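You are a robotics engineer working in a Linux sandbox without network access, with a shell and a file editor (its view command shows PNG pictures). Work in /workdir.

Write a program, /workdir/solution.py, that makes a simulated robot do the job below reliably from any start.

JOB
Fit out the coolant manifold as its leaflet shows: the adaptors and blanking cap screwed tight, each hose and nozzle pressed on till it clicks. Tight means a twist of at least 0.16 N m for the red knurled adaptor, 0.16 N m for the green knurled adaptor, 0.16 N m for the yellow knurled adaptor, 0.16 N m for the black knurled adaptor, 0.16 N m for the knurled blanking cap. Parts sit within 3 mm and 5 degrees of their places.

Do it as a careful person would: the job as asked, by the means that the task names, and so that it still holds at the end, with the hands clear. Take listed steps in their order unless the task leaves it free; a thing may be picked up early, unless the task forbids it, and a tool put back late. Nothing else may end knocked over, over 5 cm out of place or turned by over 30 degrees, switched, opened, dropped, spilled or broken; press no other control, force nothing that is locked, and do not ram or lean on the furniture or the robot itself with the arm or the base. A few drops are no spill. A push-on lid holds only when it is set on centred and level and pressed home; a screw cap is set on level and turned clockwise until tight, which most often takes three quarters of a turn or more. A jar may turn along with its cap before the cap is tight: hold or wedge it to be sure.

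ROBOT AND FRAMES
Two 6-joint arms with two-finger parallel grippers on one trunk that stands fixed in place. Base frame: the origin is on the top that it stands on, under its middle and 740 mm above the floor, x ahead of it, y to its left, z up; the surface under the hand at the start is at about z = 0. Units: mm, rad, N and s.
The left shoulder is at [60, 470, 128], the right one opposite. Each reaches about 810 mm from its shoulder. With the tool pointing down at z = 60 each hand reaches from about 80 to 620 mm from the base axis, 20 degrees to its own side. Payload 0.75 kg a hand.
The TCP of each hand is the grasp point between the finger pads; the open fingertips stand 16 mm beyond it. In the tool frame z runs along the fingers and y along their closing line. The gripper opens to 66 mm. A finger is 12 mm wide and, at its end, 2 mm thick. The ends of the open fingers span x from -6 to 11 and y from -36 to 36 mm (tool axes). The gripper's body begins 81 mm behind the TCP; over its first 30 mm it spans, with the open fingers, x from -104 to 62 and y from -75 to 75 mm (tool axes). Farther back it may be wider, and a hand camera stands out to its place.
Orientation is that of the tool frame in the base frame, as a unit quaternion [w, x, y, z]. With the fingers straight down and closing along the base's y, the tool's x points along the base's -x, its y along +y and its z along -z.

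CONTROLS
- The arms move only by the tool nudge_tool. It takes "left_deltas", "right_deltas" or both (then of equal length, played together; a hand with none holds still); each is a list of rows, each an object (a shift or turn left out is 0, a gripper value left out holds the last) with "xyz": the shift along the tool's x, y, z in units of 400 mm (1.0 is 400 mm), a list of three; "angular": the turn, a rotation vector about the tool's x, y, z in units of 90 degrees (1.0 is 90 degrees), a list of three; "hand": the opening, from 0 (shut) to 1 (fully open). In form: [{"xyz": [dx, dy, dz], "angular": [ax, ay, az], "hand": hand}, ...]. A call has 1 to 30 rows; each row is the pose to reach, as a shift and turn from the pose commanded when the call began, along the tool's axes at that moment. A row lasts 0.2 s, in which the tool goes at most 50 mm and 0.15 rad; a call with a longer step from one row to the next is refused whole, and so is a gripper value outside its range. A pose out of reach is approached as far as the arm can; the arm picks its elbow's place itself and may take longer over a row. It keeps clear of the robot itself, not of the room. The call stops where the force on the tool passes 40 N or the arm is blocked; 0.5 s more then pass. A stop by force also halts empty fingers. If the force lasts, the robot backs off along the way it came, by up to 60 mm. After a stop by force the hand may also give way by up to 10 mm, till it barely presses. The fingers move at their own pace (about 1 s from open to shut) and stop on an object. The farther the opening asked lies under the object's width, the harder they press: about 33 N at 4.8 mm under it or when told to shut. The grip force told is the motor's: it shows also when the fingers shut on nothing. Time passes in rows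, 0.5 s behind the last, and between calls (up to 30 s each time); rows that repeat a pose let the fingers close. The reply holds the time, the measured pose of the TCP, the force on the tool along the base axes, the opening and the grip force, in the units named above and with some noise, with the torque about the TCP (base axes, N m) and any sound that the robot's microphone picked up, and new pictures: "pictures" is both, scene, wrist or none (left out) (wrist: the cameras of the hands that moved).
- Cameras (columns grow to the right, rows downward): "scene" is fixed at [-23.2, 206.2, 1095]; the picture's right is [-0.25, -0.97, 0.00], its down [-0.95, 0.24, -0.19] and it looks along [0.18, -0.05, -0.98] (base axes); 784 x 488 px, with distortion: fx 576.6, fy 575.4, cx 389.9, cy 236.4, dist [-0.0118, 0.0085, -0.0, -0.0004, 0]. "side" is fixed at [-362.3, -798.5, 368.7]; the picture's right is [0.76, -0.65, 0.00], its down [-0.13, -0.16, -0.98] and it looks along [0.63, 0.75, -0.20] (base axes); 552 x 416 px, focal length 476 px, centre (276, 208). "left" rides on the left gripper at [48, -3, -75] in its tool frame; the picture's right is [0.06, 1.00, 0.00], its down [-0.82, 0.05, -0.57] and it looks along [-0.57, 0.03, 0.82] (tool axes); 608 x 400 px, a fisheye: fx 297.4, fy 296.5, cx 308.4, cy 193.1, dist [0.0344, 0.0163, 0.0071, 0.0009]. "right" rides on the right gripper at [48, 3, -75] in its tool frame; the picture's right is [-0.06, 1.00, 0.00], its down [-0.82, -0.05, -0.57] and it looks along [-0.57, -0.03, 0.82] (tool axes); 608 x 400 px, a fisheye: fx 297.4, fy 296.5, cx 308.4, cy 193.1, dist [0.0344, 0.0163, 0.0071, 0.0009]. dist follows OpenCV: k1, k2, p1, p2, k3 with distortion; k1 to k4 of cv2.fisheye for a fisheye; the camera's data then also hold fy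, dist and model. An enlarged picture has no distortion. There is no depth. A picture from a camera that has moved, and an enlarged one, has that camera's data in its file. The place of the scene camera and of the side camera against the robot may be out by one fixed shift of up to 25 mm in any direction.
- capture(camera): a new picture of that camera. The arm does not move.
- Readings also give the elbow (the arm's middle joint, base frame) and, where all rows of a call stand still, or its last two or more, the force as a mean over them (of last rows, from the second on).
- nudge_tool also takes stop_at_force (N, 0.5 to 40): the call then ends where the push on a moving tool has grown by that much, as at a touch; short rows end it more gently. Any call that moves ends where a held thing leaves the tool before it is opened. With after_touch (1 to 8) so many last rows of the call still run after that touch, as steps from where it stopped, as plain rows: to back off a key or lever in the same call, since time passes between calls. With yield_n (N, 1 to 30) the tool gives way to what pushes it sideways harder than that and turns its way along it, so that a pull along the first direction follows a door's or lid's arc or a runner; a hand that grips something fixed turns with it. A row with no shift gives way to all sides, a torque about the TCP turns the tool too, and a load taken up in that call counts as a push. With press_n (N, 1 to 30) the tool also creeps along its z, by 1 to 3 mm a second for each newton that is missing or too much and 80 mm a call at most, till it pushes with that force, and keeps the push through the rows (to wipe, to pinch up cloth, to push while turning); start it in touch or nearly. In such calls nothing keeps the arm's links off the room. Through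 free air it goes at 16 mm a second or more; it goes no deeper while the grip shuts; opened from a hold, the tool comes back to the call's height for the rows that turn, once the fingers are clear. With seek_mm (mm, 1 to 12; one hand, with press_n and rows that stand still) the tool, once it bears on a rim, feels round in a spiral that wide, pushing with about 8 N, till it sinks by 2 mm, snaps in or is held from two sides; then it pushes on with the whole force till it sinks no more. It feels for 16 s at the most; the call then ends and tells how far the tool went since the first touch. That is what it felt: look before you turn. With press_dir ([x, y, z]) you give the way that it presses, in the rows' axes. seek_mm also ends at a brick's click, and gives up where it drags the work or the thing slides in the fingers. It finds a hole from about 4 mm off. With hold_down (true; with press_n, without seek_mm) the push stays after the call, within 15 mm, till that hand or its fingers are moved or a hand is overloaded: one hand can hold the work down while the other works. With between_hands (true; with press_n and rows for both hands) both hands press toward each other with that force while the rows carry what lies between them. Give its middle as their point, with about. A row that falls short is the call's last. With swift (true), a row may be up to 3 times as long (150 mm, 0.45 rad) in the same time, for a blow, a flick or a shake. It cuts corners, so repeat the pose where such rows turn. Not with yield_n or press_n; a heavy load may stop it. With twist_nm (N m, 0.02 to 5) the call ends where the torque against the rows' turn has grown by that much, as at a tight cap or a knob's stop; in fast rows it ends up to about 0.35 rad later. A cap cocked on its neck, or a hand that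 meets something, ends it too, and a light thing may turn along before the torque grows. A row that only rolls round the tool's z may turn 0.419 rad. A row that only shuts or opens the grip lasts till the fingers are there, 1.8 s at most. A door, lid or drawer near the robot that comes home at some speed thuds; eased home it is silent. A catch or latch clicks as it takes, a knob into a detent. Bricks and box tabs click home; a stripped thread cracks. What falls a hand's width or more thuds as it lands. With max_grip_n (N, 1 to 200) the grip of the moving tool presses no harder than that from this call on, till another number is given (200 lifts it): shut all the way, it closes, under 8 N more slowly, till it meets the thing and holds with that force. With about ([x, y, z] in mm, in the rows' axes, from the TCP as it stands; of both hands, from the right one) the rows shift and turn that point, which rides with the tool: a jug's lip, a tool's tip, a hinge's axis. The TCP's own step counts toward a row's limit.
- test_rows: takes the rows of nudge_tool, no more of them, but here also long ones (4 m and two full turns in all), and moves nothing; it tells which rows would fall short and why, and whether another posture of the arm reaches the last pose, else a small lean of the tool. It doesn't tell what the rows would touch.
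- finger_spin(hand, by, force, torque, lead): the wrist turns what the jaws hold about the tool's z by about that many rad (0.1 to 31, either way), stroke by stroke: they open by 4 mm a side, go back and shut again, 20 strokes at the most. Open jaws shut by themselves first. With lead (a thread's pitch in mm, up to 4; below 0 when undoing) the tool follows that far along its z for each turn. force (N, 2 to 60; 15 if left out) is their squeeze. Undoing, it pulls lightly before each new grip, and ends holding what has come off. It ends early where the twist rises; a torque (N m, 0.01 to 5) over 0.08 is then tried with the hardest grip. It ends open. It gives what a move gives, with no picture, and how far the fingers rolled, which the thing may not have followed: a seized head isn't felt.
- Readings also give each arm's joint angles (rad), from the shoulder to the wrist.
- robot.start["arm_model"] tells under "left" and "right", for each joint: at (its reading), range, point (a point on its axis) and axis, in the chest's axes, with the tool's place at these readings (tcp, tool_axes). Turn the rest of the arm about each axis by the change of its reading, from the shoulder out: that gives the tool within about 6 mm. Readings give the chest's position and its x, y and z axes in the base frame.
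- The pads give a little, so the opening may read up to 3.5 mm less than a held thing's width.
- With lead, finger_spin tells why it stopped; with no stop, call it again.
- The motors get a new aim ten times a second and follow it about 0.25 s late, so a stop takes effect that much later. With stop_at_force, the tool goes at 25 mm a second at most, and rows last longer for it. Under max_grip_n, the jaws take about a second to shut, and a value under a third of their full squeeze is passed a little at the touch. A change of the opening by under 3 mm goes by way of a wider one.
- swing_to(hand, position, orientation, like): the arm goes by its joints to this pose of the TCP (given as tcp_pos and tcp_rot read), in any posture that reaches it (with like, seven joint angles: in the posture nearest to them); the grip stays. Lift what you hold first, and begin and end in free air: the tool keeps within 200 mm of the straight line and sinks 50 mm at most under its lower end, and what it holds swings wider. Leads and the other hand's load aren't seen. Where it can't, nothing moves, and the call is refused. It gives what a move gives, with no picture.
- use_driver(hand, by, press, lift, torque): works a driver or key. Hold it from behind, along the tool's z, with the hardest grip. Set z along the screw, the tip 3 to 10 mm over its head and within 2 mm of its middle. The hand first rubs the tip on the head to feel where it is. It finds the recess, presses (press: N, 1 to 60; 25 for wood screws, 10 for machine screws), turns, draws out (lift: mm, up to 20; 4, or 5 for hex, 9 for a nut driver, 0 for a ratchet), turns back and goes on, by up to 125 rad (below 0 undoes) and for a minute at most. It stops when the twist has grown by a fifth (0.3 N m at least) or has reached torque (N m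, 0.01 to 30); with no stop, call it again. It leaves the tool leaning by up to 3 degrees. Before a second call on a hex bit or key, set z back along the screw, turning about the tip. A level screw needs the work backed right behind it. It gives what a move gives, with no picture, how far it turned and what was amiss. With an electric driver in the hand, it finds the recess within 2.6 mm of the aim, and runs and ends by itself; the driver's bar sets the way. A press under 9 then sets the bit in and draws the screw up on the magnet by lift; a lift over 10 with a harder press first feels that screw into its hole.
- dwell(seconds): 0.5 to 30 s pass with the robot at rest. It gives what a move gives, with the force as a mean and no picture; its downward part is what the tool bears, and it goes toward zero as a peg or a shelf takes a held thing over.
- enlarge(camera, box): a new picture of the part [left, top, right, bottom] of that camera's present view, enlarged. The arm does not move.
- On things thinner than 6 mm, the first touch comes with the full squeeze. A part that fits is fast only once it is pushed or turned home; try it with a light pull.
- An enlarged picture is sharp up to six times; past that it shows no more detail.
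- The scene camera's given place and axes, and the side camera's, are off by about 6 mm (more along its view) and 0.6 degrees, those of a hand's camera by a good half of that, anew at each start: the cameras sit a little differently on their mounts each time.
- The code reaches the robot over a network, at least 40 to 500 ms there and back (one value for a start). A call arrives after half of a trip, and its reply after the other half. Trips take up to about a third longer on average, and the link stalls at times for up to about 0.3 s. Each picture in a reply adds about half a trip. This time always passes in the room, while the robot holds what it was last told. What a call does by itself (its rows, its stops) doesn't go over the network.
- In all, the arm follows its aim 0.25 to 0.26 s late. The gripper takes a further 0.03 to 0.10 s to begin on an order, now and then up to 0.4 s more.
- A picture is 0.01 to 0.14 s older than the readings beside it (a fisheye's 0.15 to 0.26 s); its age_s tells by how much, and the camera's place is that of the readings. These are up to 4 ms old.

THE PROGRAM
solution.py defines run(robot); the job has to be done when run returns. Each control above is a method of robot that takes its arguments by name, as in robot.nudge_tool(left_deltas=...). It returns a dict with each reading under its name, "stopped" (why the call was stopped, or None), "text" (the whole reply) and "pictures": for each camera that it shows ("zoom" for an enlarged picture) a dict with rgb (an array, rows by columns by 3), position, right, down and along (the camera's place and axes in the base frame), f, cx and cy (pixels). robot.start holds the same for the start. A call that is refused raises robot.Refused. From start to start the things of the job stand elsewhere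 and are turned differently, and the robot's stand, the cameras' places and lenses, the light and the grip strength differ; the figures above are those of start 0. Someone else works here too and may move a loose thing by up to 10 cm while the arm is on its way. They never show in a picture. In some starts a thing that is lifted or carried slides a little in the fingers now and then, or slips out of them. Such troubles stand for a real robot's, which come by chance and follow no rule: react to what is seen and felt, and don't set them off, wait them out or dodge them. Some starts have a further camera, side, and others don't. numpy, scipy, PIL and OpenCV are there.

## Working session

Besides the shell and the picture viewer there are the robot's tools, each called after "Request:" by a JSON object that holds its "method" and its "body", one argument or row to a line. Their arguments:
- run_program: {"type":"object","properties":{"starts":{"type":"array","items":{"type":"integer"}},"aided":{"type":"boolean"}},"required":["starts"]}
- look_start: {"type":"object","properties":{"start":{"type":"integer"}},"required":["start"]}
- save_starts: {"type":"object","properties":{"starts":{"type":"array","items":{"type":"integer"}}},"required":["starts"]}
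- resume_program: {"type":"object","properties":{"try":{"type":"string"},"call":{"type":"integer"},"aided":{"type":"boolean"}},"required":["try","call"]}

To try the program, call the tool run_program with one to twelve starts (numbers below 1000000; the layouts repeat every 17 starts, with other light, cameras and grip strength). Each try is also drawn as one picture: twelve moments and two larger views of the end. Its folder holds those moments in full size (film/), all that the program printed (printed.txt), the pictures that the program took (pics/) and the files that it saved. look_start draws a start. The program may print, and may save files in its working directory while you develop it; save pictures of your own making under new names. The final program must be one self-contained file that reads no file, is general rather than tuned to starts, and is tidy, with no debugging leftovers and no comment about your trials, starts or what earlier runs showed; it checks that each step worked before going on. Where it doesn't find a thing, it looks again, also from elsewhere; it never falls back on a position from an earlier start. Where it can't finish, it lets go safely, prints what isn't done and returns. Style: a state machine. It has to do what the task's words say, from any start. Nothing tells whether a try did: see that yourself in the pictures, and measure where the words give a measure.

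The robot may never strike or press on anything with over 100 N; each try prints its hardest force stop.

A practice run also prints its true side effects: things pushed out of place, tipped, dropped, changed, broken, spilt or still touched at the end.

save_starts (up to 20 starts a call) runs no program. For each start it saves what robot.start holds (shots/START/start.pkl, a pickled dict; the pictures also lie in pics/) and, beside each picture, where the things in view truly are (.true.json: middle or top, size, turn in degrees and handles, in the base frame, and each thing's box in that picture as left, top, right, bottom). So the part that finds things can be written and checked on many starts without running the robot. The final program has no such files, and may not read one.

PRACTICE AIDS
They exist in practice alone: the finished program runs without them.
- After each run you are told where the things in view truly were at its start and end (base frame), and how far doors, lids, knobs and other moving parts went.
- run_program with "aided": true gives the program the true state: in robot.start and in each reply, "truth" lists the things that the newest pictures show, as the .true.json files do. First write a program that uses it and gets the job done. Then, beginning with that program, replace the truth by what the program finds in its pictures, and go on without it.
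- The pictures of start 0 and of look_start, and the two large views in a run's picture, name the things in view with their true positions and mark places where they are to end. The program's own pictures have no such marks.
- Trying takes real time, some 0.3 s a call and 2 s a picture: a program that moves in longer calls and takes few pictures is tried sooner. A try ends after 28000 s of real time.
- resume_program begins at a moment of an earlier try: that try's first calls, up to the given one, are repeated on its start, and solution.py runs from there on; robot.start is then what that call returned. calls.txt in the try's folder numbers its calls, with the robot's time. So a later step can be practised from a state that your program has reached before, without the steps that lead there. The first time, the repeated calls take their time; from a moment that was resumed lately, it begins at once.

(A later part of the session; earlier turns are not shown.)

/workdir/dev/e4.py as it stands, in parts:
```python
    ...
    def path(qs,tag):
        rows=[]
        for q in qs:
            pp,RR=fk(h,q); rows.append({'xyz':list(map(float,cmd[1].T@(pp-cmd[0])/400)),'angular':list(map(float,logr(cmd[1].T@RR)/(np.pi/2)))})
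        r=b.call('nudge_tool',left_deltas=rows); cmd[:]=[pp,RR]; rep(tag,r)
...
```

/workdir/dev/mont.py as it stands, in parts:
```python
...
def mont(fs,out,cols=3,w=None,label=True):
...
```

Request:
{"method": "run_program", "body": {
  "starts": [146,147,148,149,150,151,152,153,154,155]
}}

```text
start 146: the program ran to its end; ended at 1511 s after 955 calls; force stops 0; side effects: none; picture: runs/047_start146/film.png
truly, at the start (base frame, mm): red knurled adaptor middle [514.0, 276.0, 16.0], turned 116.0 degrees; longest hose middle [440.0, -175.0, 60.0], turned -90.0 degrees; cone nozzle middle [530.0, -233.0, 9.0], turned 101.0 degrees; green knurled adaptor middle [184.0, 251.0, 16.0], turned 90.0 degrees; medium hose middle [423.0, 68.0, 30.0], turned -148.0 degrees; needle nozzle middle [442.0, -46.0, 25.0], turned 53.0 degrees; yellow knurled adaptor middle [216.0, 245.0, 13.0], turned 91.0 degrees; short hose middle [191.0, 70.0, 22.0], turned 111.0 degrees; flare nozzle middle [458.0, -300.0, 18.0], turned 99.0 degrees; black knurled adaptor middle [459.0, 166.0, 16.0], turned 88.0 degrees; long hose middle [287.0, -296.0, 39.0], turned 62.0 degrees; stub nozzle middle [210.0, -224.0, 12.0], turned -34.0 degrees; knurled blanking cap middle [192.0, -7.0, 9.0], turned 110.0 degrees; wheel arbor middle [455.0, -385.0, 104.0], turned -90.0 degrees; brass bush middle [375.0, -465.0, 26.0], turned -90.0 degrees; knurled nut middle [455.0, -465.0, 20.0], turned -90.0 degrees
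truly, at the end (base frame, mm): red knurled adaptor middle [335.0, 128.0, 58.0], turned 51.0 degrees; longest hose middle [335.0, 128.0, 113.0], turned -40.0 degrees; cone nozzle middle [335.0, 128.0, 171.0], turned -48.0 degrees; green knurled adaptor middle [335.0, 74.0, 58.0], turned 69.0 degrees; medium hose middle [335.0, 74.0, 95.0], turned -158.0 degrees; needle nozzle middle [335.0, 74.0, 143.0], turned -176.0 degrees; yellow knurled adaptor middle [335.0, -34.0, 58.0], turned -98.0 degrees; short hose middle [335.0, -34.0, 87.0], turned 96.0 degrees; flare nozzle middle [335.0, -34.0, 118.0], turned -170.0 degrees; black knurled adaptor middle [335.0, -88.0, 58.0], turned 70.0 degrees; long hose middle [335.0, -88.0, 104.0], turned 64.0 degrees; stub nozzle middle [335.0, -88.0, 147.0], turned 23.0 degrees; knurled blanking cap middle [335.0, 20.0, 51.0], turned 133.0 degrees; blue spacer middle [290.0, -465.0, 20.0], turned -90.0 degrees; red spacer middle [290.0, -385.0, 21.0], turned -90.0 degrees; brass bush middle [375.0, -465.0, 26.0], turned -90.0 degrees

start 147: the program ran to its end; ended at 1277 s after 869 calls; force stops 0; side effects: none; picture: runs/047_start147/film.png
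truly, at the start (base frame, mm): red knurled adaptor middle [386.0, 118.0, 16.0], turned -56.0 degrees; longest hose middle [397.0, -108.0, 60.0], turned -84.0 degrees; cone nozzle middle [370.0, -29.0, 18.0], turned -66.0 degrees; green knurled adaptor middle [123.0, 202.0, 16.0], turned 27.0 degrees; medium hose middle [173.0, -29.0, 30.0], turned -77.0 degrees; needle nozzle middle [172.0, 49.0, 25.0], turned -5.0 degrees; yellow knurled adaptor middle [131.0, 321.0, 16.0], turned 113.0 degrees; short hose middle [434.0, 110.0, 22.0], turned -77.0 degrees; flare nozzle middle [208.0, 246.0, 18.0], turned -26.0 degrees; black knurled adaptor middle [319.0, 190.0, 16.0], turned -108.0 degrees; long hose middle [430.0, 40.0, 39.0], turned 161.0 degrees; stub nozzle middle [333.0, 89.0, 12.0], turned -176.0 degrees; knurled blanking cap middle [386.0, 22.0, 9.0], turned -173.0 degrees; knurled nut middle [405.0, -365.0, 20.0], turned -90.0 degrees; wheel pack leaflet middle [579.0, -510.0, 133.0], turned -90.0 degrees; brass bush middle [325.0, -365.0, 26.0], turned -90.0 degrees
truly, at the end (base frame, mm): red knurled adaptor middle [285.0, 228.0, 58.0], turned -60.0 degrees; longest hose middle [285.0, 228.0, 113.0], turned -70.0 degrees; cone nozzle middle [285.0, 228.0, 171.0], turned -164.0 degrees; green knurled adaptor middle [285.0, 174.0, 58.0], turned 38.0 degrees; medium hose middle [285.0, 174.0, 95.0], turned -41.0 degrees; needle nozzle middle [285.0, 174.0, 143.0], turned 17.0 degrees; yellow knurled adaptor middle [285.0, 66.0, 58.0], turned 108.0 degrees; short hose middle [285.0, 66.0, 87.0], turned -84.0 degrees; flare nozzle middle [285.0, 66.0, 118.0], turned 71.0 degrees; black knurled adaptor middle [285.0, 12.0, 58.0], turned 105.0 degrees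; long hose middle [285.0, 12.0, 104.0], turned -147.0 degrees; stub nozzle middle [285.0, 12.0, 147.0], turned -166.0 degrees; knurled blanking cap middle [285.0, 120.0, 51.0], turned 112.0 degrees; brass bush middle [325.0, -365.0, 26.0], turned -90.0 degrees; blue spacer middle [240.0, -365.0, 20.0], turned -90.0 degrees; fittings board middle [300.0, 345.0, 9.0], turned -90.0 degrees

start 148: the program ran to its end; ended at 1451 s after 1032 calls; force stops 0; side effects: none; picture: runs/047_start148/film.png
truly, at the start (base frame, mm): red knurled adaptor middle [389.0, 143.0, 13.0], turned -163.0 degrees; longest hose middle [440.0, -175.0, 60.0], turned -90.0 degrees; cone nozzle middle [208.0, -149.0, 18.0], turned -143.0 degrees; green knurled adaptor middle [444.0, 226.0, 28.0], turned 89.0 degrees; medium hose middle [413.0, -282.0, 30.0], turned 125.0 degrees; needle nozzle middle [181.0, -51.0, 25.0], turned 46.0 degrees; yellow knurled adaptor middle [206.0, 68.0, 16.0], turned -136.0 degrees; short hose middle [203.0, -218.0, 10.0], turned -78.0 degrees; flare nozzle middle [499.0, -221.0, 18.0], turned 65.0 degrees; black knurled adaptor middle [173.0, 316.0, 16.0], turned -178.0 degrees; long hose middle [222.0, -56.0, 39.0], turned 15.0 degrees; stub nozzle middle [178.0, -206.0, 12.0], turned 131.0 degrees; knurled blanking cap middle [367.0, 345.0, 9.0], turned -99.0 degrees; wheel arbor middle [455.0, -385.0, 104.0], turned -90.0 degrees; brass bush middle [375.0, -465.0, 26.0], turned -90.0 degrees; knurled nut middle [455.0, -465.0, 20.0], turned -90.0 degrees
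truly, at the end (base frame, mm): red knurled adaptor middle [335.0, 128.0, 58.0], turned 13.0 degrees; longest hose middle [335.0, 128.0, 113.0], turned -50.0 degrees; cone nozzle middle [335.0, 128.0, 171.0], turned -47.0 degrees; green knurled adaptor middle [335.0, 74.0, 58.0], turned 51.0 degrees; medium hose middle [335.0, 74.0, 95.0], turned -96.0 degrees; needle nozzle middle [335.0, 74.0, 143.0], turned 62.0 degrees; yellow knurled adaptor middle [335.0, -34.0, 58.0], turned -155.0 degrees; short hose middle [335.0, -34.0, 87.0], turned -102.0 degrees; flare nozzle middle [335.0, -34.0, 118.0], turned 134.0 degrees; black knurled adaptor middle [335.0, -88.0, 58.0], turned -29.0 degrees; long hose middle [335.0, -88.0, 104.0], turned 41.0 degrees; stub nozzle middle [335.0, -88.0, 147.0], turned 115.0 degrees; knurled blanking cap middle [335.0, 20.0, 51.0], turned -130.0 degrees; blue spacer middle [290.0, -465.0, 20.0], turned -90.0 degrees; red spacer middle [290.0, -385.0, 21.0], turned -90.0 degrees; brass bush middle [375.0, -465.0, 26.0], turned -90.0 degrees

start 149: the program ran to its end; ended at 1503 s after 954 calls; force stops 0; side effects: none; picture: runs/047_start149/film.png
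truly, at the start (base frame, mm): red knurled adaptor middle [222.0, -34.0, 16.0], turned -57.0 degrees; longest hose middle [444.0, -208.0, 60.0], turned -98.0 degrees; cone nozzle middle [433.0, -41.0, 18.0], turned 13.0 degrees; green knurled adaptor middle [495.0, 54.0, 16.0], turned 56.0 degrees; medium hose middle [278.0, -207.0, 42.0], turned 68.0 degrees; needle nozzle middle [537.0, -219.0, 8.0], turned 131.0 degrees; yellow knurled adaptor middle [164.0, 65.0, 16.0], turned 154.0 degrees; short hose middle [474.0, -3.0, 22.0], turned -160.0 degrees; flare nozzle middle [269.0, -113.0, 18.0], turned -152.0 degrees; black knurled adaptor middle [325.0, 309.0, 20.0], turned 57.0 degrees; long hose middle [213.0, 20.0, 39.0], turned -158.0 degrees; stub nozzle middle [166.0, -175.0, 12.0], turned 102.0 degrees; knurled blanking cap middle [416.0, 2.0, 9.0], turned 59.0 degrees; hose board middle [351.0, -226.0, 10.0], turned -98.0 degrees; fittings board middle [363.0, 229.0, 9.0], turned -96.0 degrees; coolant header leaflet middle [629.0, 20.0, 133.0], turned -90.0 degrees
truly, at the end (base frame, mm): red knurled adaptor middle [335.0, 128.0, 58.0], turned -179.0 degrees; longest hose middle [335.0, 128.0, 113.0], turned -81.0 degrees; cone nozzle middle [335.0, 128.0, 171.0], turned 167.0 degrees; green knurled adaptor middle [335.0, 74.0, 58.0], turned -114.0 degrees; medium hose middle [335.0, 74.0, 95.0], turned 77.0 degrees; needle nozzle middle [335.0, 74.0, 143.0], turned -91.0 degrees; yellow knurled adaptor middle [335.0, -34.0, 58.0], turned 114.0 degrees; short hose middle [335.0, -34.0, 87.0], turned -47.0 degrees; flare nozzle middle [335.0, -34.0, 118.0], turned -150.0 degrees; black knurled adaptor middle [335.0, -88.0, 58.0], turned -108.0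 degrees; long hose middle [335.0, -88.0, 104.0], turned -164.0 degrees; stub nozzle middle [335.0, -88.0, 147.0], turned 90.0 degrees; knurled blanking cap middle [335.0, 20.0, 51.0], turned 40.0 degrees; blue spacer middle [290.0, -465.0, 20.0], turned -90.0 degrees; red spacer middle [290.0, -385.0, 21.0], turned -90.0 degrees; brass bush middle [375.0, -465.0, 26.0], turned -90.0 degrees

start 150: the program ran to its end; ended at 1412 s after 1017 calls; force stops 0; side effects: none; picture: runs/047_start150/film.png
truly, at the start (base frame, mm): red knurled adaptor middle [497.0, 15.0, 16.0], turned 81.0 degrees; longest hose middle [440.0, -125.0, 60.0], turned -90.0 degrees; cone nozzle middle [489.0, -141.0, 18.0], turned -53.0 degrees; green knurled adaptor middle [438.0, 382.0, 16.0], turned -109.0 degrees; medium hose middle [244.0, -44.0, 30.0], turned -126.0 degrees; needle nozzle middle [214.0, -270.0, 25.0], turned 129.0 degrees; yellow knurled adaptor middle [369.0, 142.0, 16.0], turned -64.0 degrees; short hose middle [347.0, -236.0, 22.0], turned 40.0 degrees; flare nozzle middle [294.0, 184.0, 18.0], turned 85.0 degrees; black knurled adaptor middle [430.0, 95.0, 16.0], turned 180.0 degrees; long hose middle [502.0, -71.0, 39.0], turned -84.0 degrees; stub nozzle middle [361.0, -85.0, 12.0], turned 118.0 degrees; knurled blanking cap middle [272.0, 116.0, 9.0], turned -176.0 degrees; hose board middle [350.0, -155.0, 10.0], turned -90.0 degrees; fittings board middle [350.0, 295.0, 9.0], turned -90.0 degrees; coolant header leaflet middle [631.0, 56.0, 133.0], turned -90.0 degrees
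truly, at the end (base frame, mm): red knurled adaptor middle [335.0, 178.0, 58.0], turned -104.0 degrees; longest hose middle [335.0, 178.0, 113.0], turned -11.0 degrees; cone nozzle middle [335.0, 178.0, 171.0], turned -141.0 degrees; green knurled adaptor middle [335.0, 124.0, 58.0], turned -90.0 degrees; medium hose middle [335.0, 124.0, 95.0], turned -99.0 degrees; needle nozzle middle [335.0, 124.0, 143.0], turned 161.0 degrees; yellow knurled adaptor middle [335.0, 16.0, 58.0], turned -39.0 degrees; short hose middle [335.0, 16.0, 87.0], turned -120.0 degrees; flare nozzle middle [335.0, 16.0, 118.0], turned -46.0 degrees; black knurled adaptor middle [335.0, -38.0, 58.0], turned -129.0 degrees; long hose middle [335.0, -38.0, 104.0], turned -36.0 degrees; stub nozzle middle [335.0, -38.0, 147.0], turned -106.0 degrees; knurled blanking cap middle [335.0, 70.0, 51.0], turned 152.0 degrees; blue spacer middle [290.0, -415.0, 20.0], turned -90.0 degrees; brass bush middle [375.0, -415.0, 26.0], turned -90.0 degrees; red spacer middle [290.0, -335.0, 21.0], turned -90.0 degrees

start 151: the program ran to its end; ended at 1389 s after 860 calls; force stops 0; side effects: none; picture: runs/047_start151/film.png
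truly, at the start (base frame, mm): red knurled adaptor middle [181.0, 39.0, 16.0], turned -54.0 degrees; longest hose middle [440.0, -75.0, 60.0], turned -90.0 degrees; cone nozzle middle [256.0, 213.0, 18.0], turned -174.0 degrees; green knurled adaptor middle [461.0, 185.0, 16.0], turned 154.0 degrees; medium hose middle [162.0, -62.0, 30.0], turned -9.0 degrees; needle nozzle middle [227.0, 0.0, 25.0], turned 166.0 degrees; yellow knurled adaptor middle [162.0, 193.0, 16.0], turned -155.0 degrees; short hose middle [307.0, -159.0, 34.0], turned -121.0 degrees; flare nozzle middle [206.0, 121.0, 18.0], turned 104.0 degrees; black knurled adaptor middle [296.0, 250.0, 16.0], turned -168.0 degrees; long hose middle [255.0, -184.0, 39.0], turned 170.0 degrees; stub nozzle middle [241.0, -107.0, 24.0], turned 47.0 degrees; knurled blanking cap middle [401.0, 219.0, 9.0], turned -59.0 degrees; brass bush middle [375.0, -365.0, 26.0], turned -90.0 degrees; knurled nut middle [455.0, -365.0, 20.0], turned -90.0 degrees; wheel arbor middle [455.0, -285.0, 104.0], turned -90.0 degrees
truly, at the end (base frame, mm): red knurled adaptor middle [335.0, 228.0, 58.0], turned -31.0 degrees; longest hose middle [335.0, 228.0, 113.0], turned -84.0 degrees; cone nozzle middle [335.0, 228.0, 171.0], turned -8.0 degrees; green knurled adaptor middle [335.0, 174.0, 58.0], turned 145.0 degrees; medium hose middle [335.0, 174.0, 95.0], turned 16.0 degrees; needle nozzle middle [335.0, 174.0, 143.0], turned -177.0 degrees; yellow knurled adaptor middle [335.0, 66.0, 58.0], turned -151.0 degrees; short hose middle [335.0, 66.0, 87.0], turned 104.0 degrees; flare nozzle middle [335.0, 66.0, 118.0], turned 113.0 degrees; black knurled adaptor middle [335.0, 12.0, 58.0], turned 117.0 degrees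; long hose middle [335.0, 12.0, 104.0], turned 93.0 degrees; stub nozzle middle [335.0, 12.0, 147.0], turned -160.0 degrees; knurled blanking cap middle [335.0, 120.0, 51.0], turned -95.0 degrees; blue spacer middle [290.0, -365.0, 20.0], turned -90.0 degrees; brass bush middle [375.0, -365.0, 26.0], turned -90.0 degrees; red spacer middle [290.0, -285.0, 21.0], turned -90.0 degrees

start 152: the program ran to its end; ended at 1257 s after 849 calls; force stops 0; side effects: none; picture: runs/047_start152/film.png
truly, at the start (base frame, mm): red knurled adaptor middle [262.0, -75.0, 16.0], turned -81.0 degrees; longest hose middle [399.0, -177.0, 60.0], turned -82.0 degrees; cone nozzle middle [472.0, -296.0, 18.0], turned 31.0 degrees; green knurled adaptor middle [230.0, 92.0, 16.0], turned -109.0 degrees; medium hose middle [385.0, -225.0, 42.0], turned -68.0 degrees; needle nozzle middle [189.0, -61.0, 25.0], turned -19.0 degrees; yellow knurled adaptor middle [298.0, 54.0, 16.0], turned -24.0 degrees; short hose middle [183.0, 76.0, 22.0], turned -26.0 degrees; flare nozzle middle [402.0, 143.0, 18.0], turned 151.0 degrees; black knurled adaptor middle [198.0, 188.0, 16.0], turned 99.0 degrees; long hose middle [412.0, -115.0, 39.0], turned -84.0 degrees; stub nozzle middle [505.0, -104.0, 12.0], turned 8.0 degrees; knurled blanking cap middle [412.0, -43.0, 9.0], turned 50.0 degrees; fittings board middle [350.0, 245.0, 9.0], turned -90.0 degrees; hose board middle [314.0, -219.0, 10.0], turned -82.0 degrees; coolant header leaflet middle [629.0, 20.0, 133.0], turned -90.0 degrees
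truly, at the end (base frame, mm): red knurled adaptor middle [335.0, 128.0, 58.0], turned -49.0 degrees; longest hose middle [335.0, 128.0, 113.0], turned -54.0 degrees; cone nozzle middle [335.0, 128.0, 171.0], turned -160.0 degrees; green knurled adaptor middle [335.0, 74.0, 58.0], turned -131.0 degrees; medium hose middle [335.0, 74.0, 95.0], turned -44.0 degrees; needle nozzle middle [335.0, 74.0, 143.0], turned 9.0 degrees; yellow knurled adaptor middle [335.0, -34.0, 58.0], turned -78.0 degrees; short hose middle [335.0, -34.0, 87.0], turned -44.0 degrees; flare nozzle middle [335.0, -34.0, 118.0], turned -99.0 degrees; black knurled adaptor middle [335.0, -88.0, 58.0], turned -138.0 degrees; long hose middle [335.0, -88.0, 104.0], turned 43.0 degrees; stub nozzle middle [335.0, -88.0, 147.0], turned -88.0 degrees; knurled blanking cap middle [335.0, 20.0, 51.0], turned -98.0 degrees; blue spacer middle [290.0, -465.0, 20.0], turned -90.0 degrees; red spacer middle [290.0, -385.0, 21.0], turned -90.0 degrees; brass bush middle [375.0, -465.0, 26.0], turned -90.0 degrees

start 153: the program ran to its end; ended at 1271 s after 892 calls; force stops 0; side effects: none; picture: runs/047_start153/film.png
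truly, at the start (base frame, mm): red knurled adaptor middle [390.0, 36.0, 16.0], turned -17.0 degrees; longest hose middle [355.0, -122.0, 60.0], turned -84.0 degrees; cone nozzle middle [147.0, 130.0, 18.0], turned -60.0 degrees; green knurled adaptor middle [91.0, -11.0, 16.0], turned 137.0 degrees; medium hose middle [98.0, -179.0, 30.0], turned -158.0 degrees; needle nozzle middle [353.0, 103.0, 25.0], turned -22.0 degrees; yellow knurled adaptor middle [299.0, 389.0, 16.0], turned -40.0 degrees; short hose middle [346.0, 185.0, 22.0], turned -151.0 degrees; flare nozzle middle [68.0, 105.0, 18.0], turned 118.0 degrees; black knurled adaptor middle [139.0, 54.0, 16.0], turned 32.0 degrees; long hose middle [310.0, 119.0, 39.0], turned -96.0 degrees; stub nozzle middle [251.0, -263.0, 12.0], turned -170.0 degrees; knurled blanking cap middle [90.0, 309.0, 9.0], turned 55.0 degrees; wheel arbor middle [355.0, -335.0, 104.0], turned -90.0 degrees; knurled nut middle [355.0, -415.0, 20.0], turned -90.0 degrees; wheel pack leaflet middle [529.0, -560.0, 133.0], turned -90.0 degrees
truly, at the end (base frame, mm): red knurled adaptor middle [235.0, 178.0, 58.0], turned -165.0 degrees; longest hose middle [235.0, 178.0, 113.0], turned -83.0 degrees; cone nozzle middle [235.0, 178.0, 171.0], turned 19.0 degrees; green knurled adaptor middle [235.0, 124.0, 58.0], turned 132.0 degrees; medium hose middle [235.0, 124.0, 95.0], turned -133.0 degrees; needle nozzle middle [235.0, 124.0, 143.0], turned -30.0 degrees; yellow knurled adaptor middle [235.0, 16.0, 58.0], turned -73.0 degrees; short hose middle [235.0, 16.0, 87.0], turned 174.0 degrees; flare nozzle middle [235.0, 16.0, 118.0], turned 125.0 degrees; black knurled adaptor middle [235.0, -38.0, 58.0], turned 25.0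 degrees; long hose middle [235.0, -38.0, 104.0], turned -103.0 degrees; stub nozzle middle [235.0, -38.0, 147.0], turned -173.0 degrees; knurled blanking cap middle [235.0, 70.0, 51.0], turned 111.0 degrees; wheel arbor middle [355.0, -335.0, 104.0], turned -90.0 degrees; brass bush middle [275.0, -415.0, 26.0], turned -90.0 degrees; blue spacer middle [190.0, -415.0, 20.0], turned -90.0 degrees
approach, red adaptor: the red adaptor isn't where it was

start 154: the program ran to its end; ended at 1414 s after 931 calls; force stops 0; side effects: none; picture: runs/047_start154/film.png
truly, at the start (base frame, mm): red knurled adaptor middle [400.0, 58.0, 16.0], turned 116.0 degrees; longest hose middle [483.0, -158.0, 60.0], turned -87.0 degrees; cone nozzle middle [477.0, -34.0, 18.0], turned -128.0 degrees; green knurled adaptor middle [510.0, 317.0, 16.0], turned -80.0 degrees; medium hose middle [247.0, -4.0, 30.0], turned -37.0 degrees; needle nozzle middle [354.0, -290.0, 25.0], turned -144.0 degrees; yellow knurled adaptor middle [504.0, 29.0, 16.0], turned -86.0 degrees; short hose middle [297.0, -191.0, 34.0], turned 125.0 degrees; flare nozzle middle [447.0, 55.0, 18.0], turned 11.0 degrees; black knurled adaptor middle [241.0, 149.0, 16.0], turned 175.0 degrees; long hose middle [421.0, -92.0, 10.0], turned -178.0 degrees; stub nozzle middle [275.0, -297.0, 12.0], turned 33.0 degrees; knurled blanking cap middle [168.0, 248.0, 9.0], turned 67.0 degrees; fittings board middle [377.0, 255.0, 9.0], turned -92.0 degrees; hose board middle [394.0, -192.0, 10.0], turned -87.0 degrees; coolant header leaflet middle [629.0, 20.0, 133.0], turned -90.0 degrees
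truly, at the end (base frame, mm): red knurled adaptor middle [335.0, 128.0, 58.0], turned 62.0 degrees; longest hose middle [335.0, 128.0, 113.0], turned -55.0 degrees; cone nozzle middle [335.0, 128.0, 171.0], turned 3.0 degrees; green knurled adaptor middle [335.0, 74.0, 58.0], turned -157.0 degrees; medium hose middle [335.0, 74.0, 95.0], turned -21.0 degrees; needle nozzle middle [335.0, 74.0, 143.0], turned 6.0 degrees; yellow knurled adaptor middle [335.0, -34.0, 58.0], turned -118.0 degrees; short hose middle [335.0, -34.0, 87.0], turned 134.0 degrees; flare nozzle middle [335.0, -34.0, 118.0], turned -3.0 degrees; black knurled adaptor middle [335.0, -88.0, 58.0], turned 23.0 degrees; long hose middle [335.0, -88.0, 104.0], turned 167.0 degrees; stub nozzle middle [335.0, -88.0, 147.0], turned 37.0 degrees; knurled blanking cap middle [335.0, 20.0, 51.0], turned 68.0 degrees; blue spacer middle [290.0, -465.0, 20.0], turned -90.0 degrees; red spacer middle [290.0, -385.0, 21.0], turned -90.0 degrees; brass bush middle [375.0, -465.0, 26.0], turned -90.0 degrees

start 155: the program ran to its end; ended at 1295 s after 893 calls; force stops 0; side effects: none; picture: runs/047_start155/film.png
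truly, at the start (base frame, mm): red knurled adaptor middle [334.0, 344.0, 16.0], turned -76.0 degrees; longest hose middle [452.0, -210.0, 60.0], turned -94.0 degrees; cone nozzle middle [251.0, -72.0, 18.0], turned 135.0 degrees; green knurled adaptor middle [458.0, 35.0, 16.0], turned -23.0 degrees; medium hose middle [177.0, -225.0, 30.0], turned -131.0 degrees; needle nozzle middle [475.0, -282.0, 37.0], turned 143.0 degrees; yellow knurled adaptor middle [266.0, 112.0, 16.0], turned -97.0 degrees; short hose middle [270.0, -119.0, 22.0], turned -50.0 degrees; flare nozzle middle [488.0, 98.0, 18.0], turned -127.0 degrees; black knurled adaptor middle [180.0, -67.0, 16.0], turned -166.0 degrees; long hose middle [507.0, -93.0, 39.0], turned 161.0 degrees; stub nozzle middle [371.0, -16.0, 12.0], turned -19.0 degrees; knurled blanking cap middle [298.0, 238.0, 21.0], turned -96.0 degrees; fittings board middle [346.0, 236.0, 9.0], turned -86.0 degrees; narrow grinding wheel middle [370.0, -765.0, 28.0], turned -90.0 degrees; brass bush middle [375.0, -465.0, 26.0], turned -90.0 degrees
truly, at the end (base frame, mm): red knurled adaptor middle [335.0, 128.0, 58.0], turned -103.0 degrees; longest hose middle [335.0, 128.0, 113.0], turned -58.0 degrees; cone nozzle middle [335.0, 128.0, 171.0], turned -126.0 degrees; green knurled adaptor middle [335.0, 74.0, 58.0], turned 100.0 degrees; medium hose middle [335.0, 74.0, 95.0], turned 22.0 degrees; needle nozzle middle [335.0, 74.0, 143.0], turned -155.0 degrees; yellow knurled adaptor middle [335.0, -34.0, 58.0], turned -93.0 degrees; short hose middle [335.0, -34.0, 87.0], turned -49.0 degrees; flare nozzle middle [335.0, -34.0, 118.0], turned -144.0 degrees; black knurled adaptor middle [335.0, -88.0, 58.0],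 turned -178.0 degrees; long hose middle [335.0, -88.0, 104.0], turned 175.0 degrees; stub nozzle middle [335.0, -88.0, 147.0], turned -148.0 degrees; knurled blanking cap middle [335.0, 20.0, 51.0], turned -72.0 degrees; blue spacer middle [290.0, -465.0, 20.0], turned -90.0 degrees; red spacer middle [290.0, -385.0, 21.0], turned -90.0 degrees; brass bush middle [375.0, -465.0, 26.0], turned -90.0 degrees
```

```bash
cd /workdir && for s in 146 147 148 149 150 151 152 153 154 155; do echo "== $s"; cat runs/047_start$s/printed.txt; done; ls runs/047_start146 runs/047_start146/film; cat dev/mont.py; cat dev/tight.py | head -40
```

```text
== 146
== 147
== 148
== 149
== 150
== 151
== 152
== 153
approach, red adaptor: the red adaptor isn't where it was
== 154
== 155
runs/047_start146:
calls.txt
film
film.png
pics
printed.txt
solution.py

runs/047_start146/film:
00_0s.png
01_34s.png
02_76s.png
03_168s.png
04_268s.png
05_372s.png
06_516s.png
07_714s.png
08_929s.png
09_1143s.png
10_1339s.png
11_1511s.png
import sys,cv2,numpy as np
def mont(fs,out,cols=3,w=None,label=True):
    ims=[cv2.imread(f) if isinstance(f,str) else f for f in fs]
    if w is None: w=max(i.shape[1] for i in ims)
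    ims=[cv2.resize(i,(w,int(i.shape[0]*w/i.shape[1])),interpolation=cv2.INTER_AREA if w<i.shape[1] else cv2.INTER_CUBIC) if i.shape[1]!=w else i.copy() for i in ims]
    h=max(i.shape[0] for i in ims)
    ims=[np.pad(i,((0,h-i.shape[0]),(0,0),(0,0))) for i in ims]
    if label:
        for i,f in zip(ims,fs):
            if isinstance(f,str): cv2.putText(i,f.split('/')[-1][:-4],(4,16),0,.5,(0,0,255),1)
    while len(ims)%cols: ims.append(ims[0]*0)
    cv2.imwrite(out,np.vstack([np.hstack(ims[j:j+cols]) for j in range(0,len(ims),cols)]))
if __name__=='__main__':
    mont(sys.argv[3:],'/workdir/v/a.png',int(sys.argv[1]),int(sys.argv[2]) or None)
import sys,re
for run in sys.argv[1:]:
    part=None; out=[]
    for l in open(run+'/log.txt'):
        m=re.search(r'\] SCREW (\w+)',l)
        if m: part=m[1]; y0=None; cur=f'{run[-5:]} {part:8s}'
        elif part:
            m=re.search(r'yaw(-?\d+)',l)
            if m and y0 is None: y0=int(m[1])
            elif m: print(cur,'PAST',-((int(m[1])-y0+180)%360-180)); part=None
            elif 'tighten' in l: cur+=' '+re.sub(r'0\.(\d\d)',r'\1',l.split('tighten from')[1].strip()).replace('moved','').replace('True','T').replace('False','F')+';'
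            elif 'TROUBLE' in l: print(cur,l[:80].strip()); part=None
            elif 'reply' in l: cur+=' STOP'
```

```bash
cd /workdir && head -30 runs/047_start146/calls.txt; tail -5 runs/047_start146/calls.txt; grep -ihE "left the tool|stopped|thud|crack" runs/047_start1*/calls.txt | sed -E 's/^[0-9 .s]+//' | cut -c1-160 | head -40
```

```text
1 3.3 s nudge_tool
2 6.3 s nudge_tool
3 6.5 s capture
4 6.7 s enlarge
5 7.0 s enlarge
6 7.2 s enlarge
7 7.5 s enlarge
8 7.7 s enlarge
9 8.0 s enlarge
10 8.2 s enlarge
11 8.5 s enlarge
12 8.7 s enlarge
13 14.8 s nudge_tool
14 16.9 s nudge_tool
15 17.1 s capture
16 19.7 s nudge_tool
17 19.9 s capture
18 23.2 s nudge_tool
19 23.4 s capture
20 28.3 s nudge_tool
21 28.5 s capture
22 34.3 s nudge_tool
23 37.2 s nudge_tool
24 37.4 s capture
25 41.5 s nudge_tool
26 41.7 s capture
27 43.0 s nudge_tool
28 48.0 s nudge_tool
29 50.9 s nudge_tool
30 51.1 s capture
951 1503.2 s nudge_tool
952 1503.4 s capture
953 1504.9 s nudge_tool
954 1507.0 s nudge_tool
955 1510.5 s nudge_tool
```

```bash
cd /workdir && python3 - <<'P'
import sys,glob,cv2
sys.path.insert(0,'dev')
from mont import mont
ims=[]
for s in range(146,156):
    f=sorted(glob.glob(f'runs/047_start{s}/film/*.png'))[-1]
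    i=cv2.imread(f); cv2.putText(i,str(s),(6,40),0,1,(0,0,255),2); ims.append(i)
print(ims[0].shape)
mont(ims,'v/end047.png',cols=4,w=480,label=False)
P
```

```text
(400, 640, 3)
```

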